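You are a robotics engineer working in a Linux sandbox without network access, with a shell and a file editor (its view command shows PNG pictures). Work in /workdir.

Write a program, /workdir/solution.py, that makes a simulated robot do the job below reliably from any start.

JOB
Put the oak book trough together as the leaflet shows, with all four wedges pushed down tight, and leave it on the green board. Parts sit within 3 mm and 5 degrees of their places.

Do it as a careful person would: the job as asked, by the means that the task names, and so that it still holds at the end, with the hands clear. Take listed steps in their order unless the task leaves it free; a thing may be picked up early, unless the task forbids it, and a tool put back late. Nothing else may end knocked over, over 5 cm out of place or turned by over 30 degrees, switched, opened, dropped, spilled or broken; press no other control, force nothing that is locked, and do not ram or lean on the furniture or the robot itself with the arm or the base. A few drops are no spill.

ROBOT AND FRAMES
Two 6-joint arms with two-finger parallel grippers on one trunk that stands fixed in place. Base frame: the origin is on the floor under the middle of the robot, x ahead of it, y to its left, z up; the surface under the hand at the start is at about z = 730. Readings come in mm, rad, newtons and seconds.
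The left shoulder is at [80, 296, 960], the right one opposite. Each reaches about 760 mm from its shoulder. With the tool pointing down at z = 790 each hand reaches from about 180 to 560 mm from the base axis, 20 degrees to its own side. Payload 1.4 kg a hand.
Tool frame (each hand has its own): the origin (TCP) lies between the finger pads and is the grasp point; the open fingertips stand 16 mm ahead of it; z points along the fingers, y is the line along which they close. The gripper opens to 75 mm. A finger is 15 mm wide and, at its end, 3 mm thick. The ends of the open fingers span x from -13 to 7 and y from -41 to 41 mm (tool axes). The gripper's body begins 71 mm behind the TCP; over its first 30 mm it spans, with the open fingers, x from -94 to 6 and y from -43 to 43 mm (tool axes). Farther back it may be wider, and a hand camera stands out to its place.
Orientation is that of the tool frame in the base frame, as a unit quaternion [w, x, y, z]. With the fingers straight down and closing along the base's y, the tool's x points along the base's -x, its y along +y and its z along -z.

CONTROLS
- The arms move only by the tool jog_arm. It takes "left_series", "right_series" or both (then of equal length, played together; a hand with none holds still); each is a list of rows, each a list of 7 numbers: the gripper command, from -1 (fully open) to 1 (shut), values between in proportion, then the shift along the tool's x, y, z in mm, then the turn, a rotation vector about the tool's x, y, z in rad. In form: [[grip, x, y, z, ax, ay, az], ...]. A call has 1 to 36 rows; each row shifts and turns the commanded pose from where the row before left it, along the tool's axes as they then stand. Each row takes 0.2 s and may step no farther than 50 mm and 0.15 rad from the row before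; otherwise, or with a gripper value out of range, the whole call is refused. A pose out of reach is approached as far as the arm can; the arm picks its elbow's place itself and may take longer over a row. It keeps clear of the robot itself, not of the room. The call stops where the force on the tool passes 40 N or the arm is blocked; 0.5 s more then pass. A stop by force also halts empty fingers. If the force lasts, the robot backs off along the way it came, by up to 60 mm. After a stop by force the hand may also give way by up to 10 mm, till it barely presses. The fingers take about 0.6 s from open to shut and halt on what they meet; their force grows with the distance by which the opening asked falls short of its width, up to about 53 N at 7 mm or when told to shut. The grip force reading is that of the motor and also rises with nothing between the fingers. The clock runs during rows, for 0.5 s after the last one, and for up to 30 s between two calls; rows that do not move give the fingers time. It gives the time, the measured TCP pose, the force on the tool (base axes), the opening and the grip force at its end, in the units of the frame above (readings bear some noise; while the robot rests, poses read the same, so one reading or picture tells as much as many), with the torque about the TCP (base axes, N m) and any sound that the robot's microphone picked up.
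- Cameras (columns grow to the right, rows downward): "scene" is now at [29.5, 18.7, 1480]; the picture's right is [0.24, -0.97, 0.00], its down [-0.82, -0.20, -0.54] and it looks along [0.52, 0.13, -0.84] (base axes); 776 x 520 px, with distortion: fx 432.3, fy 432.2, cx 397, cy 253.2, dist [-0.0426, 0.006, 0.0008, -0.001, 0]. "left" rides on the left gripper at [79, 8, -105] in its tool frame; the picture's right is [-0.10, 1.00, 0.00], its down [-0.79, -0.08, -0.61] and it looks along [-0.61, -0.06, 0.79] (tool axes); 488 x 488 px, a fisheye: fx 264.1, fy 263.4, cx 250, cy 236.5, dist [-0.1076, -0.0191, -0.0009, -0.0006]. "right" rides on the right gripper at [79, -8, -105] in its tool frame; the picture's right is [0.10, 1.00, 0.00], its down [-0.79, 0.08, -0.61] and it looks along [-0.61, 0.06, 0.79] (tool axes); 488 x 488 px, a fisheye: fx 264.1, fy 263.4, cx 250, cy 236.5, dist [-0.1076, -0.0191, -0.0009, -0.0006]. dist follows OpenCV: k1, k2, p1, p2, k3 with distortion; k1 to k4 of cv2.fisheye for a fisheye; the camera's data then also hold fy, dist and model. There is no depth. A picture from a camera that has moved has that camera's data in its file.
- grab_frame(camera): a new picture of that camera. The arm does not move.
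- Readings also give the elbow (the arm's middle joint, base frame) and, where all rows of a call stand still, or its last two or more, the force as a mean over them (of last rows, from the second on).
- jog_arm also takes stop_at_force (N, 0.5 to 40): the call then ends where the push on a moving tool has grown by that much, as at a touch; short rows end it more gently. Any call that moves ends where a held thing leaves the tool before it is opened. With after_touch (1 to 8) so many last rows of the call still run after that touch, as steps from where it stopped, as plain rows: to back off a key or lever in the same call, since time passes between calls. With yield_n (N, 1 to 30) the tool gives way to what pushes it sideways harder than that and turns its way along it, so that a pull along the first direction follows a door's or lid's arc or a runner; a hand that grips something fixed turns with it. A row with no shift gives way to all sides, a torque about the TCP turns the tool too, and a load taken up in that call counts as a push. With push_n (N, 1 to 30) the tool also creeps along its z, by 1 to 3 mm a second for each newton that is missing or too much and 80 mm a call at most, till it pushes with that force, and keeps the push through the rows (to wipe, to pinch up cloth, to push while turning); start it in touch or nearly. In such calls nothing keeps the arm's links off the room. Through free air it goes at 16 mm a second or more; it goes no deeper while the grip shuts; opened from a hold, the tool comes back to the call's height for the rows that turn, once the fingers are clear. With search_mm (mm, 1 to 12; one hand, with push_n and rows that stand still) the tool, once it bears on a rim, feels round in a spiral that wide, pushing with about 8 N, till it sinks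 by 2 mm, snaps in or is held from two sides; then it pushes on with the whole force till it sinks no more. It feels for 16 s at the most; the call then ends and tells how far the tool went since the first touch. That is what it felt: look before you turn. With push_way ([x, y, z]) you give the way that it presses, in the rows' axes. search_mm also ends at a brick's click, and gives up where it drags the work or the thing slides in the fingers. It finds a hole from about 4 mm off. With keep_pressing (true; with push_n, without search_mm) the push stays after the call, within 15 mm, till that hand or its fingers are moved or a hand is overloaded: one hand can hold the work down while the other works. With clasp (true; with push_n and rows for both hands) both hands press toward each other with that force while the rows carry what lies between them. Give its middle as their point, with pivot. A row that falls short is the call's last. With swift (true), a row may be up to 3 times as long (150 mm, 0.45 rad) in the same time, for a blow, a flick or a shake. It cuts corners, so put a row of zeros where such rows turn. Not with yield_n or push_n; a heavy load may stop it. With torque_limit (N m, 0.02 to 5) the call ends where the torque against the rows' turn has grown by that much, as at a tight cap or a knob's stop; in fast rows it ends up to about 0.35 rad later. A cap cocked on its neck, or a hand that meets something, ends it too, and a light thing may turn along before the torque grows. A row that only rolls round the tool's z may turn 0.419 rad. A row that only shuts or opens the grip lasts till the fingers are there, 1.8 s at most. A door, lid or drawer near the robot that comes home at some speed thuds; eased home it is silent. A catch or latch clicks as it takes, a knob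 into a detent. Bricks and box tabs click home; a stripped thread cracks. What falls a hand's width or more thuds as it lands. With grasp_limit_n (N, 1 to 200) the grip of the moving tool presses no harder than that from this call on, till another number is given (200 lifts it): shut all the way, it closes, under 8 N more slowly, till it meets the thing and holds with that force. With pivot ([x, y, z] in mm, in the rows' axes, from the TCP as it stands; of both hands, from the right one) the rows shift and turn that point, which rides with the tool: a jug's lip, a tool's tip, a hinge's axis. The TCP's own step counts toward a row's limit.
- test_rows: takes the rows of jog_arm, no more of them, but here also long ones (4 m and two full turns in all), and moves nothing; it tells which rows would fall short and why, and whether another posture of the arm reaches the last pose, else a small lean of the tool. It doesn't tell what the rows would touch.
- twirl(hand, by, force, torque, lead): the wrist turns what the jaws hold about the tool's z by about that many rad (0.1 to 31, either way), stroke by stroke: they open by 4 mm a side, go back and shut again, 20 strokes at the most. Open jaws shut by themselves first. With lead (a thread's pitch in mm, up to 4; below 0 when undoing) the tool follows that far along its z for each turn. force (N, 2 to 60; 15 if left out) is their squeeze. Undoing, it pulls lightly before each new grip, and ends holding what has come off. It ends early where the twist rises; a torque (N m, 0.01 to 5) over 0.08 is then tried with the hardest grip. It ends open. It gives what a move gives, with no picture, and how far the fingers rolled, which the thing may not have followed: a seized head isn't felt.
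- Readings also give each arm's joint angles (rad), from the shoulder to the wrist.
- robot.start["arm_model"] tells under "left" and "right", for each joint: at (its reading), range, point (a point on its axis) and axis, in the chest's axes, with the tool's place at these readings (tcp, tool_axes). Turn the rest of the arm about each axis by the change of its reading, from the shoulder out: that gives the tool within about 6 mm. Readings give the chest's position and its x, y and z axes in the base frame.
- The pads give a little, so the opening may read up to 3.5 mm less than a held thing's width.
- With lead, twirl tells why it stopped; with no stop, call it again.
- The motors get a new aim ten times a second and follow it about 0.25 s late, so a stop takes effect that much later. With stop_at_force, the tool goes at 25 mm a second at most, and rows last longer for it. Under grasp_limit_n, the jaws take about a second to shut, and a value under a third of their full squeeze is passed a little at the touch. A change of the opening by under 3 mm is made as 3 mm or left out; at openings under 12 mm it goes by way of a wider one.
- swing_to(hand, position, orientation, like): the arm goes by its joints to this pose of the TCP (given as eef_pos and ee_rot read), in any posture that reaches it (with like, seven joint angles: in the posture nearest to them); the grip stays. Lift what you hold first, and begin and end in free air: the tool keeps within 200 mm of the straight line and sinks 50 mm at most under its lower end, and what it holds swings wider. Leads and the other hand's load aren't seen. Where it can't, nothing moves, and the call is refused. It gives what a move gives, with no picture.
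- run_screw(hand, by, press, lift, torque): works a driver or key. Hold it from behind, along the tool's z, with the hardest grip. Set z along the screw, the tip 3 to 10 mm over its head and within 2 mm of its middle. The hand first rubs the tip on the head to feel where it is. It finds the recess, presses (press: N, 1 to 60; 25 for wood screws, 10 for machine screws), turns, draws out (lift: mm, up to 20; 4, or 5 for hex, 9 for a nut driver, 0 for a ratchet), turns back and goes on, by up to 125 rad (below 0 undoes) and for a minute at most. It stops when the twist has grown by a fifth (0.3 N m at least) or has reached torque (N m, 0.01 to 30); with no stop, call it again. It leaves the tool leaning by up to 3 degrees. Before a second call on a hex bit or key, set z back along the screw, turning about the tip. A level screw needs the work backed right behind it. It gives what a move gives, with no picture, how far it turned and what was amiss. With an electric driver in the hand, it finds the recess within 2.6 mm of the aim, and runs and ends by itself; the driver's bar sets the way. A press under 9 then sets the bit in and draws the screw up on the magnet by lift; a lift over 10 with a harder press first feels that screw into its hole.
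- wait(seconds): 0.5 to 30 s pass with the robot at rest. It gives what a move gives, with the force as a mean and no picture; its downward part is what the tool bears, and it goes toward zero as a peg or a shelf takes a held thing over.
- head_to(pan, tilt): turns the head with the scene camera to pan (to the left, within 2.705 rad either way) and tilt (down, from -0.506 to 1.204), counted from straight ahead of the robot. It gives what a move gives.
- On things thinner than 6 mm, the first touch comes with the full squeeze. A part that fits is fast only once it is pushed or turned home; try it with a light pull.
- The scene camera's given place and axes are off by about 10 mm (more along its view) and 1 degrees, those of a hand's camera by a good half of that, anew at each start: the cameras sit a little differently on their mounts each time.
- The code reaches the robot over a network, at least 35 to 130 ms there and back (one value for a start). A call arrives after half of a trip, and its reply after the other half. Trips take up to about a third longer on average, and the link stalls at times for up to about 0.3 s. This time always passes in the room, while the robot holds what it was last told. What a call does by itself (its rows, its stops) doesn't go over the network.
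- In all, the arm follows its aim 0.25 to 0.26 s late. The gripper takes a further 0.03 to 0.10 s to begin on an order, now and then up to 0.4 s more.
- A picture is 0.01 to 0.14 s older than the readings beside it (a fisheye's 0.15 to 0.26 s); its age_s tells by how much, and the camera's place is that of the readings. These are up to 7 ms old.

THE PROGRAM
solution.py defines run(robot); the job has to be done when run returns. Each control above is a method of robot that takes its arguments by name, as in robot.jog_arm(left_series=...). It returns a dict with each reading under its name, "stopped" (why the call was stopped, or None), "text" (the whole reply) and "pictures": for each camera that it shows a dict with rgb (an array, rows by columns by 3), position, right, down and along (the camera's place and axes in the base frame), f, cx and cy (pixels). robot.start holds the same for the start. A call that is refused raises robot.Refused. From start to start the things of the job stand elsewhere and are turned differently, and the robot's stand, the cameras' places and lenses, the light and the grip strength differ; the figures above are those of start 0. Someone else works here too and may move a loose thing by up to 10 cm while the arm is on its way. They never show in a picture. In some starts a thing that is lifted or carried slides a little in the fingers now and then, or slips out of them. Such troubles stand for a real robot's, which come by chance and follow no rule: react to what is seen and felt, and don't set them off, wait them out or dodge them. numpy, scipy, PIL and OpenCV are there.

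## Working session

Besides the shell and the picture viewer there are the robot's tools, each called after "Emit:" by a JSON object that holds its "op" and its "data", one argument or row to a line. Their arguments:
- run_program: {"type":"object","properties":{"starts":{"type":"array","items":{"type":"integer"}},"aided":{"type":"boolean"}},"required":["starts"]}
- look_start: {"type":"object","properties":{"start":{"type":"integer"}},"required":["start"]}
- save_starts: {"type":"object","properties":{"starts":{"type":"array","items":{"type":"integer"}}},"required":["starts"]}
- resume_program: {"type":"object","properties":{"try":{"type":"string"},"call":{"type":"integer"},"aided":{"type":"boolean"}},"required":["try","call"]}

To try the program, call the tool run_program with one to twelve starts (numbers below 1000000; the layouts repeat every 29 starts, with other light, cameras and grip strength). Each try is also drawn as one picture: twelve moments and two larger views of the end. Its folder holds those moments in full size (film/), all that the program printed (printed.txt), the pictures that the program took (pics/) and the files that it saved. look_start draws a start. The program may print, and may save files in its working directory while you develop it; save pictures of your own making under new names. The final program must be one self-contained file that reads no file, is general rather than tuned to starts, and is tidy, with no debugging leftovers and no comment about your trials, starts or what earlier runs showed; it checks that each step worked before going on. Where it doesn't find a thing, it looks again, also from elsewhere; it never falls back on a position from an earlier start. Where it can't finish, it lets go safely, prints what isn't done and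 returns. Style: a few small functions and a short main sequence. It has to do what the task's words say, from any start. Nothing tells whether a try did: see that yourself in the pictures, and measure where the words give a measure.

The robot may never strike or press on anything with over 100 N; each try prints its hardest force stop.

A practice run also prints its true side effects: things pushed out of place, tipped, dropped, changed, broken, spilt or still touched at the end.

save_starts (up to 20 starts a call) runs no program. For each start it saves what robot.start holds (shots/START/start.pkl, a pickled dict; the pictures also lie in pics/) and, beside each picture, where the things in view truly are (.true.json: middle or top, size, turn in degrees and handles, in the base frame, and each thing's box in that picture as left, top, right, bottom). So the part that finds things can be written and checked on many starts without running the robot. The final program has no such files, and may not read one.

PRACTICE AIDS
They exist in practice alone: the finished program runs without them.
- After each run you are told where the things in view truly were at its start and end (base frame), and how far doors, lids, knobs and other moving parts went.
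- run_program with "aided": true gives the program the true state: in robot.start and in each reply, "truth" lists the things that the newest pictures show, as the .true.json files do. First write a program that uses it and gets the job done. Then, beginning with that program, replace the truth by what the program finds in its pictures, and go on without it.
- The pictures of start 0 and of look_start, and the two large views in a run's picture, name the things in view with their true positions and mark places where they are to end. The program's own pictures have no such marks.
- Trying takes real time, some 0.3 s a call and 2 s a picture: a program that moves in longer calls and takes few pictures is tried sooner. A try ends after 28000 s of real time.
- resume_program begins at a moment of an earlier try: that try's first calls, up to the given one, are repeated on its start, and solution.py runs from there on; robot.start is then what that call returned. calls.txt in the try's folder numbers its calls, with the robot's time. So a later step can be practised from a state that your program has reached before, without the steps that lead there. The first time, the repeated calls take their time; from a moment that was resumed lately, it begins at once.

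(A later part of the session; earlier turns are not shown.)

```bash
cd /workdir; cat src/a_geom.py src/b_kit.py
```

```text
import functools
import itertools

import cv2
import numpy as np
from scipy.spatial import ConvexHull
from scipy.spatial.distance import cdist
from scipy.spatial.transform import Rotation

# ---------------------------------------------------------------- poses (4 x 4, mm)

X, Y, Z = np.eye(3)
norm = np.linalg.norm


def pose(at=(0, 0, 0), turn=(0, 0, 0)):
    """A pose from a position and a rotation vector (rad) or matrix."""
    T = np.eye(4)
    T[:3, :3] = turn if np.ndim(turn) == 2 else Rotation.from_rotvec(turn).as_matrix()
    T[:3, 3] = at
    return T


def shift(x=0.0, y=0.0, z=0.0):
    return pose((x, y, z))


def spin(axis, degrees):
    return pose(turn=axis * np.radians(degrees))


def inv(T):
    return pose(-T[:3, :3].T @ T[:3, 3], T[:3, :3].T)


def apply(T, points):
    return np.asarray(points, float) @ T[:3, :3].T + T[:3, 3]


def rotvec(T):
    return Rotation.from_matrix(T[:3, :3]).as_rotvec()


def gap(A, B):
    """Shift and turn (base axes) that take pose A to pose B."""
    return np.r_[B[:3, 3] - A[:3, 3], rotvec(B @ inv(A))]


def moved(T, step):
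    """Pose T shifted and turned about its own origin (base axes)."""
    return pose(T[:3, 3] + step[:3], pose(turn=step[3:])[:3, :3] @ T[:3, :3])


def lever(arm):
    """Turns a small motion about one point into the same motion about a point `arm` from it."""
    return np.block([[np.eye(3), np.cross(np.eye(3), arm).T], [np.zeros((3, 3)), np.eye(3)]])


def between(A, B, step):
    """Poses along the straight way from A to B, about `step` mm apart."""
    change = gap(A, B)
    count = int(max(norm(change[:3]), 300 * norm(change[3:])) / step) + 1
    return [moved(A, change * k / count) for k in range(1, count + 1)]


def heading(T):
    return np.degrees(np.arctan2(-T[0, 1], T[1, 1]))


# ---------------------------------------------------------------- shapes


def box(xs, ys, zs):
    return np.array(list(itertools.product(xs, ys, zs)), float)


def planes(corners):
    return np.unique(ConvexHull(corners).equations.round(6), axis=0)


def span(faces, origin, rays):
    """Where the rays enter and leave a convex body, in ray lengths."""
    slope = rays @ faces[:, :3].T
    slope[np.abs(slope) < 1e-9] = 1e-9
    t = -(faces[:, :3] @ origin + faces[:, 3]) / slope
    return np.where(slope < 0, t, 0).max(1).clip(0), np.where(slope > 0, t, 1e9).min(1)


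class Shape:
    """Convex solids less convex holes, with points sampled along their sharp edges."""

    def __init__(self, solids, holes=(), colour="oak", pitch=1.5):
        self.solids, self.holes = [planes(c) for c in solids], [planes(c) for c in holes]
        self.pieces, self.corners, self.colour, self.pitch = solids, np.vstack(solids), colour, pitch
        edges = [self.edges(c, 1) for c in solids] + [self.edges(c, -1) for c in holes]
        self.points, self.along, self.side_a, self.side_b = (np.vstack(e) for e in zip(*edges))

    def contains(self, points, margin=0.0):
        def within(bodies, grow):
            return sum(((points @ f[:, :3].T + f[:, 3] < grow).all(-1) for f in bodies), np.zeros(points.shape[:-1], bool))
        return within(self.solids, margin) & ~within(self.holes, -margin)

    def distance(self, points):
        return np.min([(points @ f[:, :3].T + f[:, 3]).max(1) for f in self.solids], axis=0)

    def edges(self, corners, sign):
        """Point, direction and both face normals along the outer edges that this piece makes."""
        faces, rows = planes(corners), []
        on = np.abs(corners @ faces[:, :3].T + faces[:, 3]) < 1e-3
        for i, j in itertools.combinations(range(len(corners)), 2):
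            shared = faces[on[i] & on[j], :3] * sign
            if len(shared) == 2:
                length = norm(corners[j] - corners[i])
                along, n = (corners[j] - corners[i]) / length, int(length / self.pitch)
                for k in range(n):
                    p = corners[i] + along * length * (k + 0.5) / n
                    rows += [(p, along, shared[0] * s, shared[1] * t) for s, t in ([(1, 1)] if sign > 0 else [(1, -1), (-1, 1)])]
        p, along, a, b = (np.array(c) for c in zip(*rows))
        probes = [self.contains(p + 0.05 * (a * s + b * t)) for s, t in ((-1, -1), (1, -0.9), (-0.9, 1), (1, 1))]
        keep = probes[0] & ~probes[1] & ~probes[2] & ~probes[3]
        return p[keep], along[keep], a[keep], b[keep]

    def first_hit(self, origin, rays):
        """How far along each ray (in ray lengths) the shape begins."""
        first = np.full(len(rays), np.inf)
        holes = [span(f, origin, rays) for f in self.holes]
        for faces in self.solids:
            near, far = span(faces, origin, rays)
            for enter, leave in holes:
                near = np.where((enter <= near + 1e-4) & (leave > near) & (leave > enter), leave + 1e-4, near)
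            first = np.where(near < far, np.minimum(first, near), first)
        return first


# ---------------------------------------------------------------- the kit
# Part axes, as in the finished trough: x to the back, y to the left, z up.

BOARD_Z = 740.0
SHOULDER, TIP = 110.0, 164.0
END_HALF = 9.0
SLOT_Y, SLOT_HALF = (126.2, 142.7), 4.2
MORTISE = {"shelf": (-21.0, 39.2), "rail": (45.2, 105.7)}
TENON = {"shelf": (16.0, 9.0), "rail": (9.0, 12.0)}
BODY = {"shelf": (29.0, 9.0), "rail": (9.0, 22.0)}
WEDGE_LENGTH = 64.0
WEIGHT = {"shelf": 2.0, "rail": 1.5, "end": 1.8, "block": 1.1, "wedge": 0.05}


def bar_shape(kind):
    (w, h), (a, b) = BODY[kind], TENON[kind]
    tenons = np.vstack([box((-a, a), (1.5 - TIP, TIP - 1.5), (-b, b)), box((1.5 - a, a - 1.5), (-TIP, TIP), (1.5 - b, b - 1.5))])
    slots = [box((-SLOT_HALF, SLOT_HALF), np.multiply(SLOT_Y, s), (-b, b)) for s in (1, -1)]
    return Shape([box((-w, w), (-SHOULDER, SHOULDER), (-h, h)), tenons], slots)


def end_shape():
    faces = (-END_HALF, END_HALF)
    outline = [(x, y, z) for x, z in ((-70, 0), (70, 0), (70, 125), (60, 135), (0, 135), (-70, 70)) for y in faces]
    holes = [np.vstack([box((-40, 40), faces, [0]), box((-40, 25), faces, [11.3])])]
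    for kind, (x, z) in MORTISE.items():
        a, b = np.add(TENON[kind], 0.6)
        holes.append(box((x - a, x + a), faces, (z - b, z + b)))
    return Shape([np.array(outline, float)], holes)


SHAPES = {
    "board": Shape([box((-165, 165), (-380, 380), (-1, 0))], colour="green", pitch=4),
    "shelf": bar_shape("shelf"),
    "rail": bar_shape("rail"),
    "end": end_shape(),
    "block": Shape([box((-85, 85), (-22, 22), (0, 30))], colour="pale"),
    "wedge": Shape([np.vstack([box((-x, x), (-y, y), [z]) for x, y, z in
                               ((3, 4.1, 0), (3.8, 4.85, 0.8), (3.8, 8.35, 63.2), (3, 7.6, WEDGE_LENGTH))])], colour="dark", pitch=1),
}


def finger_shape(sign):
    levels = [box((back, 7), (0, sign * thick), [z]) for z, back, thick in
              ((15, -6, 1.3), (-5, -22.5, 4.8), (-14, -28, 6.5), (-37, -43, 16), (-51.5, -57, 22), (-64, -57, 22))]
    return Shape([np.vstack(pair) for pair in zip(levels, levels[1:])], colour="grey")


FINGERS = {sign: finger_shape(sign) for sign in (1, -1)}
PALM = Shape([box((-94, 6), (-43, 43), (-101, -65))], pitch=10)
FINGER_POINTS = np.vstack([box(np.linspace(back, 7, int(-back / 12) + 2), (0, thick), [z]) for z, back, thick in
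                           ((16, -7, 3), (6, -15, 4), (-5, -24, 5), (-15, -33, 7), (-26, -44, 12), (-38, -58, 17), (-52, -98, 22))])
```

```bash
cd /workdir; cat src/c_see.py
```

```text
# ---------------------------------------------------------------- seeing

COARSE, FINE = (36, 24), (16, 10, 6, 4, 2.5, 2)


class Thing:
    """Something with a pose: a part, a hand or a camera. It moves with its parent."""

    def __init__(self, name, T, shape=None, parent=None):
        self.name, self.T, self.shape = name, T, shape
        self.parent, self.children = None, []
        self.found, self.in_view = 0.0, 0
        self.attach(parent, 0, 0)

    def attach(self, parent, mm, degrees, frame=None):
        """From now on it rides on the parent, and may stray by so much along and about the frame's axes."""
        if self.parent:
            self.parent.children.remove(self)
        if parent:
            parent.children.append(self)
        self.parent, self.slack = parent, np.r_[np.ones(3) * mm, np.ones(3) * np.radians(degrees)]
        self.pivot = np.eye(4) if frame is None else inv(self.T) @ frame

    def rest(self):
        self.attach(None, (1.5, 1.5, 0), (0, 0, 1), pose(self.at))

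    def freedom(self, scale=1.0):
        frame = self.T @ self.pivot
        return lever(self.at - frame[:3, 3]) @ np.kron(np.eye(2), frame[:3, :3]) * self.slack * scale

    def place(self, T):
        motion = T @ inv(self.T)
        for child in self.children:
            child.place(motion @ child.T)
        self.T = pose(T[:3, 3], rotvec(T))

    def lineage(self):
        return [self] + (self.parent.lineage() if self.parent else [])

    def family(self):
        return [self] + [t for child in self.children for t in child.family()]

    @property
    def at(self):
        return self.T[:3, 3]


def camera_pose(picture):
    T = pose(picture["position"], np.column_stack([picture[k] for k in ("right", "down", "along")]))
    return pose(T[:3, 3], rotvec(T))


class View:
    """A picture with its camera."""

    def __init__(self, picture, camera):
        self.lens, self.camera = picture, camera
        self.fisheye = picture["model"] == "fisheye"
        self.rgb = cv2.GaussianBlur(picture["rgb"].astype(np.float32), (0, 0), 0.6)
        if self.fisheye:
            grey = np.median(self.rgb[400:470, 215:285].reshape(-1, 3), axis=0) + 6
            self.rgb *= np.float32(grey[1] / grey) ** 0.8

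    def project(self, points):
        """Pixels of base-frame points, and whether they fall inside the picture."""
        x, y, z = np.moveaxis(apply(inv(self.camera.T), points), -1, 0)
        k, lens = self.lens["dist"], self.lens
        r = np.hypot(x, y) + 1e-9
        angle = np.arctan2(r, z)
        if self.fisheye:
            scale = angle * np.polyval([k[3], k[2], k[1], k[0], 1], angle ** 2) / r
            u, v = x * scale, y * scale
        else:
            x, y = x / np.maximum(z, 1), y / np.maximum(z, 1)
            r2 = x * x + y * y
            scale = np.polyval([k[4], k[1], k[0], 1], r2)
            u = x * scale + 2 * k[2] * x * y + k[3] * (r2 + 2 * x * x)
            v = y * scale + 2 * k[3] * x * y + k[2] * (r2 + 2 * y * y)
        u, v = lens["cx"] + lens["f"] * u, lens["cy"] + lens["fy"] * v
        rows, columns = self.rgb.shape[:2]
        inside = (angle < 1.03) & (u > 4) & (v > 4) & (u < columns - 5) & (v < rows - 5)
        return np.stack([u, v], -1), inside

    def sample(self, pixels):
        flat = pixels.reshape(len(pixels), -1, 2).astype(np.float32)
        return cv2.remap(self.rgb, flat, None, cv2.INTER_CUBIC, borderMode=cv2.BORDER_REPLICATE).reshape(pixels.shape[:-1] + (3,)).clip(0)


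def likeness(rgb, colour):
    """0 to 1: how well pixels go with a material."""
    red, green, blue = np.moveaxis(np.log(rgb + 6), -1, 0)

    def above(value, level, width):
        return 0.5 + 0.5 * np.tanh((value - level) / width)
    if colour == "green":
        return above(green - red, 0.07, 0.07)
    if colour == "oak":
        return above(red - green, 0.0, 0.07) * above(red - blue, 0.3, 0.15)
    if colour == "pale":
        return above(red - green, -0.04, 0.05) * above(red, 4.2, 0.3)
    if colour == "dark":
        return above(red - green, 0.1, 0.1) * above(-green, -4.5, 0.3)
    return above(-np.abs(red - blue), -0.3, 0.1) * above(-np.abs(red - green), -0.17, 0.06) * above(-green, -4.7, 0.3)


def visible_edges(view, thing, blockers):
    """Indices of the thing's edge points that the camera sees, and which of them lie on its outline."""
    shape, eye = thing.shape, apply(inv(thing.T), view.camera.at)
    to_eye = eye - shape.points
    distance = norm(to_eye, axis=1)
    a, b = ((side * to_eye).sum(1) / distance for side in (shape.side_a, shape.side_b))
    outline = (np.maximum(a, b) > 0.02) & (np.minimum(a, b) <= 0.02)
    crease = (np.minimum(a, b) > 0.2) & ((shape.side_a * shape.side_b).sum(1) < 0.5)
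    points = apply(thing.T, shape.points)
    length = shape.pitch * view.lens["f"] / distance * norm(np.cross(shape.along, to_eye), axis=1) / distance
    spaced = np.diff(np.floor(np.cumsum(length) / 3), prepend=-1) > 0
    index = np.flatnonzero((outline | crease) & spaced & view.project(points)[1])
    for T, blocker in blockers:
        local = inv(T)
        origin = apply(local, view.camera.at)
        index = index[blocker.first_hit(origin, apply(local, points[index]) - origin) > 1 - 0.6 / distance[index]]
    return index, outline[index]


def match_edges(view, thing, index, outline, reach):
    """For each edge point: where it is, its miss in pixels, the miss's change per mm, and a weight."""
    shape, R = thing.shape, thing.T[:3, :3]
    points = apply(thing.T, shape.points[index])
    pixels = view.project(points)[0]
    rate = np.stack([view.project(points + 0.1 * axis)[0] - pixels for axis in (X, Y, Z)], -1) / 0.1
    along = np.einsum("nij,nj->ni", rate, shape.along[index] @ R.T)
    along /= norm(along, axis=1, keepdims=True) + 1e-9
    out = along[:, ::-1] * [1, -1]
    bulge = np.einsum("nij,nj->ni", rate, (shape.side_a[index] + shape.side_b[index]) @ R.T)
    out *= np.where((out * bulge).sum(1) < 0, -1, 1)[:, None]
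    steps = np.arange(-reach - 2, reach + 2.1, 0.5)
    line = pixels[:, None] + steps[:, None] * out[:, None]
    profile = sum(view.sample(line + s * along[:, None]) for s in (-1.2, 0, 1.2)) / 3
    slope = norm(profile[:, 5:-3] - profile[:, 3:-5], axis=2)
    like = likeness(profile, shape.colour)
    inner, outer = like[:, :-8], like[:, 8:]
    fits = np.where(outline[:, None], inner * (1 - 0.8 * outer), 0.3 * np.minimum(inner, outer))
    contrast = slope / (norm(profile[:, 4:-4], axis=2) + 30)
    peak = np.zeros(slope.shape, bool)
    peak[:, 1:-1] = (slope[:, 1:-1] >= slope[:, :-2]) & (slope[:, 1:-1] > slope[:, 2:])
    quality = peak * fits * np.clip((contrast - 0.02) / 0.08, 0, 1)
    best = (quality * np.sqrt(contrast) * np.exp(-0.5 * (steps[4:-4] / (0.7 * reach)) ** 2)).argmax(1).clip(1, slope.shape[1] - 2)
    n = np.arange(len(best))
    left, mid, right = slope[n, best - 1], slope[n, best], slope[n, best + 1]
    miss = steps[4:-4][best] + 0.25 * (left - right) / np.minimum(left - 2 * mid + right, -1e-6)
    return points, miss.clip(-reach, reach), np.einsum("ni,nij->nj", out, rate), quality[n, best]


def edge_misses(views, things, freedom, blockers, reach):
    """The edge points' misses, how the free motions change them, their weights, and a count of hits for each thing."""
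    solid = [(t.T, t.shape) for t in [*things, *blockers]]
    rows, misses, weights, tally = [np.zeros((0, 6 * len(freedom)))], [[]], [[]], {t: np.zeros(2) for t in things}
    for view, thing in itertools.product(views, things):
        index, outline = visible_edges(view, thing, solid)
        if len(index):
            points, miss, rate, weight = match_edges(view, thing, index, outline, reach)
            tally[thing] += ((weight > 0.05) & (np.abs(miss) < 1.3) & outline).sum(), outline.sum()
            signs = {f: (f in thing.lineage()) - (f in view.camera.lineage()) for f in freedom}
            rows.append(np.hstack([s * np.hstack([rate, np.cross(points - f.at, rate)]) @ freedom[f] for f, s in signs.items()]))
            misses.append(miss)
            weights.append(weight)
    return np.vstack(rows), np.concatenate(misses), np.concatenate(weights), tally


def fit(views, things, freedom, blockers=(), reaches=FINE):
    """Moves the things in `freedom` till the edges agree with the pictures.

    Notes on each thing how much of its outline is in view and what share of that was found; gives the share over all."""
    free = list(freedom)
    total = np.zeros(6 * len(free))
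    for reach in reaches:
        for _ in range(4):
            J, miss, weight, tally = edge_misses(views, things, freedom, blockers, reach)
            step = np.zeros(len(total))
            for scale in reach * np.array([0.8, 0.5, 0.35, 0.25]):
                w = weight / (1 + ((miss - J @ step) / scale) ** 2) ** 2 / (reach / 2) ** 2
                step = np.linalg.solve(J.T @ (J * w[:, None]) + np.eye(len(step)), J.T @ (w * miss) - total)
            total += step
            for f, change in zip(free, step.reshape(-1, 6)):
                f.place(moved(f.T, freedom[f] @ change))
            if np.abs(J @ step).max(initial=0) < reach / 4:
                break
    for thing, (found, seen) in tally.items():
        thing.found, thing.in_view = found / max(seen, 1), seen
    found, seen = sum(tally.values())
    return found / max(seen, 1)


def best_fit(views, things, thing, seeds, scale, blockers, enough=0.85):
    """Fits one thing from several first guesses and keeps the best."""
    results = []
    for seed in seeds:
        thing.place(seed)
        fit(views, things, {thing: thing.freedom(scale)}, blockers, COARSE)
        results.append((fit(views, things, {thing: thing.freedom(scale)}, blockers), thing.T))
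        if results[-1][0] > enough:
            break
    share, T = max(results, key=lambda r: r[0])
    thing.place(T)
    return share
```

```bash
cd /workdir; cat src/d_kin.py src/e_hand.py src/f_bench.py
```

```text
# ---------------------------------------------------------------- the arms' geometry

SIDES = {"left": 1, "right": -1}
JOINTS = [0, 1, 3, 4, 5, 6]
LOW, HIGH = np.array([-2.58, -1.53, 0.035, -1.53, 0.035, -2.05]), np.array([3.01, 2.05, 3.05, 1.53, 3.1, 2.05])
UPPER_ARM, FOREARM, CRANK, WRIST = 264.0, np.hypot(60, 245), np.arctan2(60, 245), 74.0
WRIST_TO_TCP = np.array([44.0, 0.0, 166.3])


def tool(yaw=0.0, pitch=0.0):
    """Fingers down and closing along y; then swung forward by pitch and round by yaw (degrees)."""
    return spin(Z, yaw) @ spin(Y, 180 - pitch)


def links(side, q):
    """Poses of the elbow, the forearm's end, the wrist and the tool."""
    s = SIDES[side]
    elbow = pose((60, 300 * s, 960), -s * q[0] * Z) @ pose((20, 0, 0), q[1] * Y) @ shift(z=UPPER_ARM)
    forearm = elbow @ pose(turn=(q[2] - CRANK) * Y) @ shift(z=FOREARM)
    wrist = forearm @ pose(turn=(q[3] + CRANK) * Y) @ pose((0, 0, WRIST), s * (np.pi / 2 - q[4]) * X)
    return elbow, forearm, wrist, wrist @ pose(turn=-s * q[5] * Z) @ pose(WRIST_TO_TCP)


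def joints_for(side, T):
    """Joint angles for a tool pose, and how far they stay from the arm's limits (below 0: out of reach)."""
    s = SIDES[side]
    x, y, z = apply(T, -WRIST_TO_TCP) - (60, 300 * s, 960)
    azimuth = np.arctan2(y, x)
    R = pose(turn=-azimuth * Z)[:3, :3] @ T[:3, :3]
    pitch = np.arctan2(R[0, 2], R[2, 2]) % (2 * np.pi)
    ahead, up = np.hypot(x, y) - 20 - WRIST * np.sin(pitch), z - WRIST * np.cos(pitch)
    stretch = (ahead ** 2 + up ** 2 - UPPER_ARM ** 2 - FOREARM ** 2) / (2 * UPPER_ARM * FOREARM)
    bend = np.arccos(np.clip(stretch, -1, 1))
    shoulder = np.arctan2(ahead, up) - np.arctan2(FOREARM * np.sin(bend), UPPER_ARM + FOREARM * np.cos(bend))
    q = np.array([-s * azimuth, shoulder, bend + CRANK, pitch - shoulder - bend - CRANK,
                  np.arccos(-s * R[1, 2]), -s * np.arctan2(R[1, 0], R[1, 1])])
    return q, min((q - LOW).min(), (HIGH - q).min(), 0.98 - stretch)


# ---------------------------------------------------------------- the hands

FRICTION = np.array([7, 23, 18, 10, 14, 9]) * 1e-3
JITTER = np.array([1.2, 3, 3.5, 1.7, 1.3, 1.5]) * 1e-3
STIFFNESS = np.array([80, 80, 80, 10, 10, 10]) * 1e3
SUBSETS = [np.flatnonzero(s) for s in itertools.product((0, 1), repeat=6)][1:]


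class Trouble(Exception):
    """A step did not go as it should."""


def read_pose(reply, side):
    w, x, y, z = reply[side + "_ee_rot"]
    return pose(reply[side + "_eef_pos"], Rotation.from_quat([x, y, z, w]).as_matrix())


class Hand(Thing):
    """An arm with its gripper and camera. Its pose is the true one, as far as the pictures have shown it."""

    def __init__(self, robot, side):
        super().__init__(side + " hand", read_pose(robot.start, side))
        self.robot, self.side, self.sign = robot, side, SIDES[side]
        self.attach(None, 6, 2)
        self.camera = Thing(side, camera_pose(robot.start["pictures"][side]))
        self.camera.attach(self, 4.5, 0.5)
        self.fingers = {s: Thing("finger", self.T, FINGERS[s], self) for s in (1, -1)}
        self.palm = Thing("palm", self.T, PALM, self)
        self.aim, self.grip, self.load, self.standing = self.T, -1.0, None, False
        self.lead = np.array([FRICTION, FRICTION]) * 1.15
        self.bias, self.base, self.offsets = np.zeros(12), np.eye(4), np.zeros(6)
        self.doubt = np.diag(np.r_[[0.04] * 6, [12] * 3, [0.03] * 3]) ** 2
        self.update(robot.start)

    def update(self, reply):
        self.reply, self.opening = reply, reply[self.side + "_opening"]
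        self.q = joints_for(self.side, read_pose(reply, self.side))[0]
        self.place(self.pose_at(self.q))
        for s, finger in self.fingers.items():
            finger.place(self.T @ shift(y=s * self.opening / 2))

    def pose_at(self, q):
        return self.base @ links(self.side, q + self.offsets)[-1]

    def joints(self, T):
        q, stretch = joints_for(self.side, inv(self.base) @ T)
        q = q - self.offsets
        return q, min(stretch, joints_for(self.side, links(self.side, q)[-1])[1])

    def jacobian(self, point, q):
        T = self.pose_at(q)
        return lever(point - T[:3, 3]) @ np.column_stack([gap(T, self.pose_at(q + 1e-4 * e)) / 1e-4 for e in np.eye(6)])

    def learn(self, unloaded):
        """Takes in a measured pose: the arm's joint offsets and the lie of its base follow from it."""
        foot = shift(60, 300 * self.sign, 900)
        if unloaded:
            miss = gap(self.base @ links(self.side, self.q + self.bias[:6])[-1], self.T)
            H = np.hstack([self.jacobian(self.at, self.q), lever(self.at - foot[:3, 3])])
            gain = self.doubt @ H.T @ np.linalg.inv(H @ self.doubt @ H.T + np.diag([4.0] * 3 + [0.016] * 3) ** 2)
            self.bias += gain @ miss
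            self.doubt -= gain @ H @ self.doubt
            self.base = moved(foot, self.bias[6:]) @ inv(foot)
        self.offsets = joints_for(self.side, inv(self.base) @ self.T)[0] - self.q

    def play(self, path):
        """Sends joint angles as rows, one every 0.2 s."""
        rows = []
        for q in path:
            for T in between(self.aim, links(self.side, q)[-1], 42):
                step, self.aim = inv(self.aim) @ T, T
                rows.append([self.grip, *step[:3, 3].tolist(), *rotvec(step).tolist()])
        for k in range(0, len(rows), 36):
            self.update(self.robot.jog_arm(**{self.side + "_series": rows[k:k + 36]}))
            why = self.reply["stopped"]
            if why:
                self.relax()
                raise Trouble(f"the {self.name} was stopped: {why}")

    def relax(self):
        """Makes the arm's aim the pose where it stands."""
        self.aim = read_pose(self.reply, self.side)
        self.update(self.robot.swing_to(hand=self.side, position=self.reply[self.side + "_eef_pos"], orientation=self.reply[self.side + "_ee_rot"]))

    def droop(self, q):
        """How far the aim has to lie from these joint angles to bear the load; where it stands on the board, only to keep it upright."""
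        if not self.load:
            return np.zeros(6)
        T = self.pose_at(q)
        loads = [(apply(T @ inv(self.T) @ p.T, p.shape.corners.mean(0)), WEIGHT[p.name]) for p in self.load.family()]
        if self.standing:
            loads.append(((T @ inv(self.T) @ self.load.T)[:3, 3], -1 - sum(w for _, w in loads)))
        J = self.jacobian(T[:3, 3], q)
        return sum(weight * (lever(point - T[:3, 3]) @ J)[2] for point, weight in loads) / STIFFNESS

    def sag(self, q):
        return (self.lead[0] - self.lead[1]) * 0.35 + self.droop(q)

    def follow(self, path):
        """Goes through joint angles, leading each joint by its friction, and rests at the last."""
        steps = np.diff([self.q] + list(path), axis=0)
        rows = [q + self.sag(q) + 0.8 * FRICTION * np.tanh(step / 0.002) for q, step in zip(path, steps)]
        self.play(rows + [rows[-1], path[-1] + self.sag(path[-1])])

    def glide(self, T, step=12):
        self.follow([self.joints(P)[0] for P in between(self.T, T, step)])

    def nudge(self, T, point, weights):
        """One short pulse toward a nearby pose, on the joints that do it most surely. Gives whether it moved any."""
        J = weights @ self.jacobian(point, self.q)
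        miss = weights @ lever(point - self.at) @ gap(self.T, T)
        doubt = 0.1 * np.sum(J ** 2, axis=0)
        options = [(miss @ miss, np.zeros(6))]
        for some in SUBSETS:
            step, part = np.zeros(6), J[:, some]
            step[some] = np.linalg.solve(part.T @ part + np.diag(doubt[some]), part.T @ miss)
            options.append((np.sum((J @ step - miss) ** 2) + doubt @ step ** 2 + np.sum((part * JITTER[some]) ** 2), step))
        step = min(options, key=lambda o: o[0])[1] * 1.1
        if not step.any():
            return False
        way, before = np.sign(step), self.q
        used = ((way < 0).astype(int), np.arange(6))
        pulse = self.droop(before) + way * self.lead[used] + step + step.clip(-0.008, 0.008)
        self.play([before + np.where(way == 0, self.sag(before), pulse), before + step + self.sag(before)])
        made = (self.q - before) * way
        short = 0.7 * (np.abs(step) - made)
        self.lead[used] += np.abs(way) * np.where(made < 0.001, np.maximum(short, 0.002), short).clip(-0.008, 0.008)
        self.lead = self.lead.clip(0.3 * FRICTION, 2.5 * FRICTION)
        return True

    def settle(self, T, within=1.0, point=None, axis=None, turn=50, tries=8):
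        """Nudges till the point that rides with the tool is within so many mm of where pose T has it.

        A miss along the given axis counts little; a turn of one radian counts as `turn` mm."""
        tip = apply(inv(self.T), self.at if point is None else point)
        weights = np.diag([1.0] * 3 + [turn] * 3)
        if axis is not None:
            weights[:3, :3] -= 0.6 * np.outer(axis, axis)
        for _ in range(tries):
            point = apply(self.T, tip)
            if norm(weights @ lever(point - self.at) @ gap(self.T, T)) < within or not self.nudge(T, point, weights):
                break

    def press(self, way, newtons):
        """Pushes along a direction (base axes) for a moment."""
        rows = [[self.grip, 0, 0, 0, 0, 0, 0]] * 12
        self.update(self.robot.jog_arm(**{self.side + "_series": rows}, push_n=newtons, push_way=(way @ self.T[:3, :3]).tolist()))
        self.relax()

    def set_opening(self, mm):
        self.grip = float(np.clip(1 - mm / 37.5, -1, 1))
        self.update(self.robot.jog_arm(**{self.side + "_series": [[self.grip, 0, 0, 0, 0, 0, 0]] * 3}))

    def balls(self, T, opening):
        """Centres and radii of balls that stand for the gripper, camera, wrist and forearm at a tool pose."""
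        elbow, forearm, wrist, _ = (self.base @ P for P in links(self.side, joints_for(self.side, inv(self.base) @ T)[0]))
        camera = apply(inv(self.T), self.camera.at)
        fingers = FINGER_POINTS + [0, opening / 2, 0]
        half = max(43, opening / 2 + 22) - 12
        palm = box(np.linspace(-85, -5, 5), np.linspace(-half, half, 5), (-76, -90))
        groups = [(apply(T, np.vstack([fingers, fingers * [1, -1, 1]])), 0), (apply(T, palm), 13),
                  (apply(T, box([-44], [0], (-115, -140))), 32), (apply(T, [camera - (0, 0, 6)]), 19),
                  (apply(T, np.linspace(camera, (-15, 0, -125), 6)), 6), ([wrist[:3, 3]], 44),
                  (np.linspace(forearm[:3, 3], elbow[:3, 3], 6), 42)]
        return np.vstack([g for g, _ in groups]), np.concatenate([np.full(len(g), r) for g, r in groups])


# ---------------------------------------------------------------- the bench: what is where

POCKETS = (-60, -20, 20, 60)
LIES = {
    "shelf": [shift(z=9), shift(z=29) @ spin(Y, 90)],
    "rail": [shift(z=22), shift(z=9) @ spin(Y, 90)],
    "end": [np.eye(4), pose((0, 65, 9), X * np.pi / 2), pose((0, -65, 9), -X * np.pi / 2)],
    "block": [np.eye(4)],
    "wedge": [pose((-32, 0, 3.8), Y * np.pi / 2), pose((0, 32, 4.8), X * np.radians(86.8))],
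}
# For each kind of joined part: the point that it turns about, how far it may stray between two looks, and its limits (mm, degrees).
TENON_PLAY = (0.2, 1, 0.2, 1, 0.3, 1), (-0.3, -60, -0.3, -4, -2, -4), (0.3, 0, 0.3, 4, 2, 4)
PLAY = {"shelf": ((0, 119, 0), *TENON_PLAY), "rail": ((0, 119, 0), *TENON_PLAY), "end": ((-21, 0, 39), *TENON_PLAY),
        "wedge": ((0, 0, 30), (0.3, 0.5, 1.5, 1.5, 0.7, 1), (-0.4, -2, -3, -6, -2, -3), (0.4, 2, 45, 6, 2, 3))}


def misfit(part, target, point=(0, 0, 0)):
    """How far a point of the part is from where the target pose has it, and its turn in degrees, in the target's axes."""
    off = inv(target) @ part.T
    return np.r_[apply(off, point) - point, np.degrees(rotvec(off))]


class Bench:
    """The robot's hands and cameras, the board and the parts."""

    def __init__(self, robot):
        self.robot = robot
        self.left, self.right = self.hands = Hand(robot, "left"), Hand(robot, "right")
        self.head = Thing("scene", camera_pose(robot.start["pictures"]["scene"]))
        self.head.attach(None, 5, 0.5)
        self.board = Thing("board", shift(z=BOARD_Z), SHAPES["board"])
        self.parts, self.joints, self.pressed = [], {}, []

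    def other(self, hand):
        return self.right if hand is self.left else self.left

    def short_of_home(self, part):
        """The part's misfit at its joint."""
        host, seat = self.joints[part]
        return misfit(part, host.T @ seat, PLAY[part.name][0])

    def view(self, camera):
        return View(self.robot.grab_frame(camera=camera.name)["pictures"][camera.name], camera)

    def blockers(self):
        return [t for hand in self.hands for t in (hand.palm, *hand.fingers.values())]

    def relink(self):
        """Hangs each part on what bears it: a hand, a part that it is joined to, or the board."""
        loads = {hand.load: hand for hand in self.hands if hand.load}
        for part in self.parts:
            part.attach(None, 0, 0)
        hung = list(loads)
        for root in list(loads) + self.parts:
            if root in loads:
                root.attach(loads[root], (1.5, 0.4, 1.5), (0.7, 1.5, 0.7), loads[root].T)
            elif root in hung:
                continue
            else:
                root.rest()
                hung.append(root)
            chain = [root]
            for near in chain:
                for part, (host, seat) in self.joints.items():
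                    far = {part: host, host: part}.get(near)
                    if far and far not in hung:
                        point, stray, *limits = PLAY[part.name]
                        frame = host.T @ seat @ pose(point)
                        off = self.short_of_home(part).clip(*limits)
                        motion = frame @ pose(off[:3], np.radians(off[3:])) @ inv(part.T @ pose(point))
                        far.place((motion if far is part else inv(motion)) @ far.T)
                        far.attach(near, stray[:3], stray[3:], frame)
                        hung.append(far)
                        chain.append(far)

    def look(self, *hands):
        """Takes pictures with the hands' cameras and brings the poses of these hands and of the parts in line with them."""
        views = [self.view(hand.camera) for hand in hands]
        self.relink()
        movers = [h for h in self.hands if h in hands or h.load]
        free = sorted(movers + self.parts, key=lambda t: len(t.lineage()))

        def explain(start, scale=1, reaches=FINE, stray=None):
            for thing, (T, *_) in start.items():
                thing.place(T)
            if stray:
                others = [p for p in self.parts if p not in stray.family()]
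                fit(views, [p for p in self.parts if p not in others], {stray: stray.freedom(8)}, others + self.blockers(), COARSE + FINE)
            share = fit(views, [self.board] + self.parts, {t: t.freedom(scale) for t in free}, self.blockers(), reaches)
            return share, {t: (t.T, t.found, t.in_view) for t in free}
        before = {t: (t.T,) for t in free}
        share, best = explain(before)
        if share < 0.85:
            share, best = max((share, best), explain(before, 2.5, COARSE + FINE), key=lambda r: r[0])
        for part in free:
            if best[part][2] > 30 and best[part][1] < 0.85:
                other_share, other = explain(best, 1, FINE[2:], part)
                if other[part][1] > best[part][1] + 0.05 and other_share > share and other[part][2] > 0.7 * best[part][2]:
                    share, best = other_share, other
        for thing, (T, thing.found, thing.in_view) in best.items():
            thing.place(T)
        for hand in movers:
            hand.learn(hand in hands and share > 0.8 and not hand.load)
        return share


def plane_map(view, colour, centre, blockers):
    """How well each spot on the board's plane, 2 mm apart, shows a material; what is known to hide it counts as not."""
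    corner = np.array([centre[0] - 400, centre[1] - 700, BOARD_Z])
    spots = corner + 2.0 * np.stack([*np.mgrid[:400, :700], np.zeros((400, 700))], -1)
    pixels, inside = view.project(spots)
    like = (likeness(view.sample(pixels), colour) * inside).astype(np.float32)
    eye = view.camera.at
    for thing in blockers:
        for corners in thing.shape.pieces:
            points = apply(thing.T, corners)
            if points[:, 2].max() < eye[2] - 10:
                flat = eye + (points - eye) * ((eye[2] - BOARD_Z) / (eye[2] - points[:, 2:]))
                cv2.fillConvexPoly(like, cv2.convexHull(((flat - corner)[:, 1::-1] / 2).round().astype(np.int32)), 0)
    return cv2.GaussianBlur(like, (0, 0), 0.8), corner


def guesses(view, shape, lie, like, corner, region):
    """The likeliest poses of a shape that lies in the given way, by its outline in a plane map."""
    eye, some = view.camera.at, slice(None, None, max(1, len(shape.points) // 110))
    middle = apply(lie, shape.corners.mean(0))

    def at(points, values=like):
        flat = eye[:2] + (points[..., :2] - eye[:2]) * ((eye[2] - BOARD_Z) / (eye[2] - points[..., 2:]))
        cells = ((flat - corner[:2]) / 2 + 0.5).astype(int)
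        return values[cells[..., 0].clip(0, like.shape[0] - 1), cells[..., 1].clip(0, like.shape[1] - 1)]
    places = region + [0, 0, middle[2]]
    places = places[(at(places) > 0.5) & (at(places, cv2.blur(like, (61, 61))) < 0.85)]
    results = []
    for yaw in np.arange(0, 360, 600 / np.ptp(shape.corners, axis=0).max()):
        T = spin(Z, yaw) @ pose(-middle) @ lie
        likely = places[at(places[:, None] + 0.8 * apply(T, shape.corners[::2])).mean(1) > 0.6]
        points, a, b = apply(T, shape.points[some]), shape.side_a[some] @ T[:3, :3].T, shape.side_b[some] @ T[:3, :3].T
        outline = ((eye - likely) @ a.T > 0) != ((eye - likely) @ b.T > 0)
        edge = likely[:, None] + points
        score = ((at(edge - 2.5 * (a + b)) - at(edge + 3.5 * (a + b))) * outline).sum(1) / outline.sum(1)
        results += [(score[k], pose(likely[k]) @ T) for k in np.argsort(-score)[:20]]
    best = []
    for score, T in sorted(results, key=lambda r: -r[0])[:200]:
        if len(best) < 4 and all(np.abs(apply(T, shape.corners) - apply(B, shape.corners)).max() > 15 for _, B in best):
            best.append((score, T))
    return best


def search(bench, view, part, lies):
    """Looks for a part all over the board and round it. Gives whether it was found."""
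    known = [p for p in bench.parts if p not in part.family()] + bench.blockers()
    like, corner = plane_map(view, part.shape.colour, bench.board.at, known)
    region = apply(bench.board.T, box(np.arange(-168, 170, 4), np.arange(-400, 402, 4), [0]))
    best, before = (0, part.T), part.T
    for score, T in sorted((g for lie in lies for g in guesses(view, part.shape, lie, like, corner, region)), key=lambda g: -g[0])[:5]:
        part.place(T)
        part.rest()
        share = fit([view], [part], {part: part.freedom(3)}, known, (6, 4, 3, 2, 2))
        best = max(best, (share + score if part.in_view > 12 else 0, part.T), key=lambda b: b[0])
    part.place(best[1] if best[0] > 1.1 else before)
    return best[0] > 1.1


def find_board(bench, view):
    like, corner = plane_map(view, "green", (480, 0), [])
    results = []
    for yaw in range(-30, 31, 2):
        stencil = np.zeros((360, 480), np.float32)
        for grow, value in ((25, -1), (0, 1)):
            corners = apply(spin(Z, yaw), box((-165 - grow, 165 + grow), (-380 - grow, 380 + grow), [0]))
            cv2.fillConvexPoly(stencil, cv2.convexHull((corners[:, 1::-1] / 2 + (240, 180)).astype(np.int32)), value)
        score = cv2.filter2D(like, -1, stencil, borderType=cv2.BORDER_CONSTANT) / (stencil > 0).sum()
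        cell = np.unravel_index(score.argmax(), score.shape)
        results.append((score.max(), pose(corner + 2 * np.r_[cell, 0]) @ spin(Z, yaw)))
    score, T = max(results, key=lambda r: r[0])
    bench.board.place(T)
    bench.board.rest()
    freedom = {bench.board: bench.board.freedom(20), bench.head: bench.head.freedom(2)}
    return score > 0.4 and fit([view], [bench.board], freedom, bench.blockers(), (16,) + FINE) > 0.5


def calibrate_camera(bench, hand, view):
    """Finds how the camera sits on the gripper from the fingers in its picture."""
    seeds = [hand.T @ pose(off) @ inv(hand.T) @ hand.camera.T for off in (0 * X, 7 * X, -7 * X, 7 * Z, -7 * Z, 6 * Y, -6 * Y)]
    return best_fit([view], list(hand.fingers.values()), hand.camera, seeds, 1, [hand.palm], enough=0.92)


def locate_hand(bench, hand):
    """Finds the hand's true pose from the board and the parts, with no good first guess."""
    view = bench.view(hand.camera)
    if calibrate_camera(bench, hand, view) < 0.6:
        return False
    turns = [np.zeros(3)] + [s * 0.07 * axis for axis in (Y, X, Z) for s in (1, -1)]
    seeds = [moved(hand.T, np.r_[0, 0, 0, turn]) for turn in turns]
    if best_fit([view], [bench.board] + bench.parts, hand, seeds, 2.5, bench.blockers()) < 0.6:
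        return False
    hand.learn(True)
    return True
```

```bash
cd /workdir; cat src/g_move.py src/h_grip.py
```

```text
# ---------------------------------------------------------------- moving about

# Room that is left to the leaflet behind the board and to other things beside it, in the board's axes.
SURROUNDS = Shape([box((190, 600), (-900, 900), (0, 280)), box((100, 600), (-900, -515), (0, 220))], pitch=50)
DETOURS = sorted(box((0, -50, -120), (0, 45, 110), (0, 30, 70, 120, 190)), key=norm)


def clearance(bench, hand, T, opening=None, skip=(), alone=False):
    """The smallest gap (mm) between anything else and the hand with what it carries, at tool pose T."""
    centres, radii = hand.balls(T, hand.opening if opening is None else opening)
    parts = [p for p in bench.parts if p not in skip]
    carried = [p for p in parts if p in hand.family()]
    for part in carried:
        points = apply(T @ inv(hand.T) @ part.T, part.shape.points[::7])
        centres, radii = np.vstack([centres, points]), np.r_[radii, np.zeros(len(points))]
    gaps = [(centres[:, 2] - np.where(radii > 0, radii, -12)).min() - BOARD_Z, (SURROUNDS.distance(apply(inv(bench.board.T), centres)) - radii).min()]
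    gaps += [(p.shape.distance(apply(inv(p.T), centres)) - radii).min() for p in parts if p not in carried]
    if not alone:
        other = bench.other(hand)
        theirs, their_radii = other.balls(other.T, other.opening)
        gaps.append((cdist(centres, theirs) - radii[:, None] - their_radii).min() - 5)
    return min(gaps)


def ease(bench, hand, poses, opening=None, skip=()):
    """Ratings of the hand's reach and room at these poses: 1 or more is ample, below 0 it cannot be there."""
    yield from (hand.joints(T)[1] / 0.25 for T in poses)
    yield from (clearance(bench, hand, T, opening, skip, True) / 10 for T in poses)


def choose(options, ratings):
    """The first of the options whose ratings are all ample, else the one whose worst is best; and that rating."""
    best = None, -np.inf
    for option in options:
        worst = 1
        for rating in ratings(option):
            worst = min(worst, rating)
            if worst < best[1] + 0.05:
                break
        else:
            best = option, worst
            if worst > 0.95:
                break
    return best


def detours(hand, T):
    """Joint angles at pose T and round it: nearer to the robot, out to the hand's own side and higher up."""
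    around = [hand.joints(pose(offset * (1, hand.sign, 1)) @ T)[0] for offset in DETOURS]
    return around[:1] + [q.clip(LOW + (0.1, 0.1, 0.62, 0.1, 0.1, 0.1), HIGH - 0.1) for q in around[1:]]


def leg(hand, start, end):
    """Joint angles from one posture to another, a row's step apart."""
    change = gap(hand.pose_at(start), hand.pose_at(end))
    count = int(max(norm(change[:3]) / 25, norm(change[3:]) / 0.09, np.abs(end - start).max() / 0.08) + 0.99)
    return list(np.linspace(start, end, count + 1)[1:])


def travel(bench, hand, goal):
    """Takes the hand to a pose by the shortest way that is free."""
    if hand.joints(goal)[1] < 0:
        raise Trouble(f"the {hand.name} cannot reach its place")
    ends = [(P[:3, 3], clearance(bench, hand, P)) for P in (hand.T, goal)]
    least = min(5, *(room for _, room in ends)) - 3
    stops = detours(hand, hand.T) + detours(hand, goal)
    places, last = np.array([hand.pose_at(q)[:3, 3] for q in stops]), len(DETOURS)

    def rate(i, j):
        path = [stops[i]] + leg(hand, stops[i], stops[j])
        halves = [q for a, b in zip(path, path[1:]) for q in ((a + b) / 2, b)]
        for P in map(hand.pose_at, halves[2::5] + halves):
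            wanted = min(20, *(room + 0.3 * norm(P[:3, 3] - at) - 2 for at, room in ends))
            yield (clearance(bench, hand, P) - least) / (wanted - least)
    worst = functools.cache(lambda i, j: min(rate(i, j), default=1))
    routes = sorted(([0, i, last + j, last] for i in range(last) for j in range(last)), key=lambda r: norm(np.diff(places[r], axis=0), axis=1).sum())
    route, rating = choose(routes, lambda r: itertools.chain([worst(*r[:2]), worst(*r[2:])], rate(*r[1:3])))
    if rating < 0:
        raise Trouble(f"the {hand.name} has no free way")
    hand.follow([q for i, j in zip(route, route[1:]) for q in leg(hand, stops[i], stops[j])] or [hand.q])


def make_way(bench, hand, goal):
    """Moves the hand aside where the other hand, with its load, would come too near it at that goal."""
    other = bench.other(hand)
    now = other.T

    def ratings(q):
        for T in (goal, now):
            other.place(T)
            room = clearance(bench, hand, hand.pose_at(q))
            other.place(now)
            yield room / 20
    travel(bench, hand, hand.pose_at(choose(detours(hand, hand.T), ratings)[0]))


def park(bench, hand):
    travel(bench, hand, shift(290, 440 * hand.sign, 1000) @ tool(-45 * hand.sign, 25))


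def survey(bench):
    """Finds the board, the parts and the hands."""
    for hand in bench.hands:
        hand.glide(shift(z=1000 - hand.at[2]) @ hand.T, 25)
        park(bench, hand)
    view = bench.view(bench.head)
    if not find_board(bench, view):
        raise Trouble("the green board was not found")
    for name in ("shelf", "rail", "end", "end", "block"):
        part = Thing(name, np.eye(4), SHAPES[name])
        if not search(bench, view, part, LIES[name][:1]):
            raise Trouble(f"a {name} was not found")
        bench.parts.append(part)
    bench.shelf, bench.rail, *ends, bench.block = bench.parts
    bench.ends = sorted(ends, key=lambda end: -end.at[1])
    for part in (bench.shelf, bench.rail, bench.block):
        if part.T[1, 1] < 0:
            part.place(part.T @ spin(Z, 180))
    bench.wedges = [Thing("wedge", bench.block.T @ shift(x, 0, 5), SHAPES["wedge"]) for x in POCKETS]
    bench.joints = {wedge: (bench.block, shift(x, 0, 5)) for wedge, x in zip(bench.wedges, POCKETS)}
    bench.parts += bench.wedges
    bench.relink()
    things = [bench.board] + bench.parts
    fit([view], things, {t: t.freedom(2) for t in things + [bench.head]}, bench.blockers(), FINE[2:])
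    for hand in bench.hands:
        if not locate_hand(bench, hand):
            raise Trouble(f"the {hand.name}'s camera does not make out the board")
    bench.block_home = bench.block.T


# ---------------------------------------------------------------- taking, carrying and letting go

WIDTH = {"shelf": 58, "rail": 18, "end": 18, "block": 44, "wedge": 7.6}
ROOM = {"shelf": 8.5, "rail": 11, "end": 14, "block": 12, "wedge": 7}


def grasps(hand, part):
    """Tool poses, in the part's axes, in which the hand can hold it."""
    if part.name == "end":
        return [shift(-18, 0, 98) @ tool(0, pitch) for pitch in (35, 20, 50)]
    if part.name == "block":
        return [shift(-55, 0, 24) @ tool(0, pitch) for pitch in (30, 15, 45)]
    steep = (30, 40, 15) if part.name == "shelf" else (40, 25, 10)
    return [shift(0, hand.sign * y, 9) @ tool(-90 * hand.sign, pitch) for y in (25, 50) for pitch in steep]


def best_grasp(bench, hand, part, T):
    """The easiest grasp on the part, were it at pose T, and its rating."""
    opening = WIDTH[part.name] + 2 * ROOM[part.name]
    return choose(grasps(hand, part), lambda g: ease(bench, hand, [T @ g @ shift(z=-back) for back in (0, 30, 65)], opening, part.family()))


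def off_by(hand, T):
    miss = gap(hand.T, T)
    return norm(np.r_[miss[:3], 50 * miss[3:]])


def take(bench, hand, part, grasp):
    """Closes the hand on a part; `grasp` is the tool's pose in the part's axes."""
    hand.set_opening(WIDTH[part.name] + 2 * ROOM[part.name])
    travel(bench, hand, part.T @ grasp @ shift(z=-65))
    for back in (25, 0, 0, 0, 0):
        bench.look(hand)
        if part.found < 0.5:
            raise Trouble(f"the {part.name} is not where it was")
        goal = part.T @ grasp @ shift(z=-back)
        if off_by(hand, goal) < (1.5 if part.name == "wedge" else 2.5):
            break
        if off_by(hand, goal) > 12:
            hand.glide(goal @ shift(z=-3))
        hand.settle(goal, 3 if back else 1 if part.name == "wedge" else 1.5)
    hand.set_opening(0)
    if abs(hand.opening + 1 - WIDTH[part.name]) > 3:
        raise Trouble(f"the {hand.name} missed the {part.name}")
    hand.load, hand.standing = part, True
    bench.relink()


def carry_to(hand, T):
    """The tool pose that brings the hand's load to pose T."""
    return T @ inv(hand.load.T) @ hand.T


def check_hold(hand):
    part = hand.load
    if hand.opening < WIDTH[part.name] - 4.5 or part.found < 0.4:
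        raise Trouble(f"the {hand.name} has lost the {part.name}")


def lift(bench, hand, mm):
    hand.standing = False
    hand.glide(shift(z=mm) @ hand.T, 8)
    bench.look(hand)
    check_hold(hand)


def release(bench, hand):
    """Opens the hand and draws it back."""
    part, hand.load = hand.load, None
    hand.follow([hand.q])
    hand.set_opening(WIDTH[part.name] + 2 * ROOM[part.name])
    bench.relink()
    hand.glide(hand.T @ shift(z=-45))
    bench.look(hand)


def corners_of(bench, part, T):
    """The corners of a part and of what hangs on it, were it at pose T."""
    return np.vstack([apply(T @ inv(part.T) @ p.T, p.shape.corners) for p in part.family() if p in bench.parts])


def resting(bench, part, T):
    """Pose T, tipped about its x axis till a bar that sticks out of it touches the board too."""
    if bench.shelf not in part.family()[1:]:
        return T
    edge = T @ shift(y=-END_HALF)
    _, y, z = apply(inv(edge), corners_of(bench, part, T)).T
    return edge @ pose(turn=X * np.min(z[y < -100] / -y[y < -100])) @ inv(edge) @ T


def on_board(bench, points):
    return (np.abs(apply(inv(bench.board.T), points)[:, :2]) < (162, 375)).all()


def spots(bench, part, yaws):
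    """Places on the board for a part: where it is, then the others from the nearest on."""
    places = [bench.board.T @ shift(x, y) @ spin(Z, yaw) for x in range(-90, 91, 15) for y in range(-340, 261, 20) for yaw in yaws]
    places.sort(key=lambda T: norm(T[:2, 3] - part.at[:2]) + 3 * abs(heading(inv(part.T) @ T)))
    return [T for T in [flat(part.T)] + places if on_board(bench, corners_of(bench, part, T))]


def flat(T):
    return shift(*T[:2, 3], BOARD_Z) @ spin(Z, heading(T))


def stand(bench, hand, T):
    """Sets the load on the board at pose T and keeps hold of it."""
    if not hand.standing or norm(hand.load.at - T[:3, 3]) > 5:
        if hand.standing:
            lift(bench, hand, 8)
        travel(bench, hand, shift(z=7) @ carry_to(hand, T))
        bench.look(hand)
        hand.glide(shift(z=1) @ carry_to(hand, T), 3)
        hand.standing = True
    hand.glide(carry_to(hand, T), 3)
    bench.look(hand)


def put_down(bench, hand, T):
    stand(bench, hand, T)
    if bench.shelf in hand.load.family()[1:]:
        stand(bench, hand, resting(bench, hand.load, flat(hand.load.T)))
    release(bench, hand)


def fetch(bench, hand, part):
    """Takes a part; the other hand first brings it nearer where this one cannot reach it."""
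    if hand.load is part:
        return
    helper = bench.other(hand)
    if best_grasp(bench, hand, part, part.T)[1] < 0.4 and not helper.load:
        take(bench, helper, part, best_grasp(bench, helper, part, part.T)[0])

        def ratings(T):
            yield from ease(bench, helper, [carry_to(helper, T)], helper.opening + 17)
            yield 1.3 * best_grasp(bench, hand, part, T)[1]
        put_down(bench, helper, choose([T @ shift(z=part.at[2] - BOARD_Z) for T in spots(bench, part, (0, -12, -24))], ratings)[0])
        park(bench, helper)
    take(bench, hand, part, best_grasp(bench, hand, part, part.T)[0])
```

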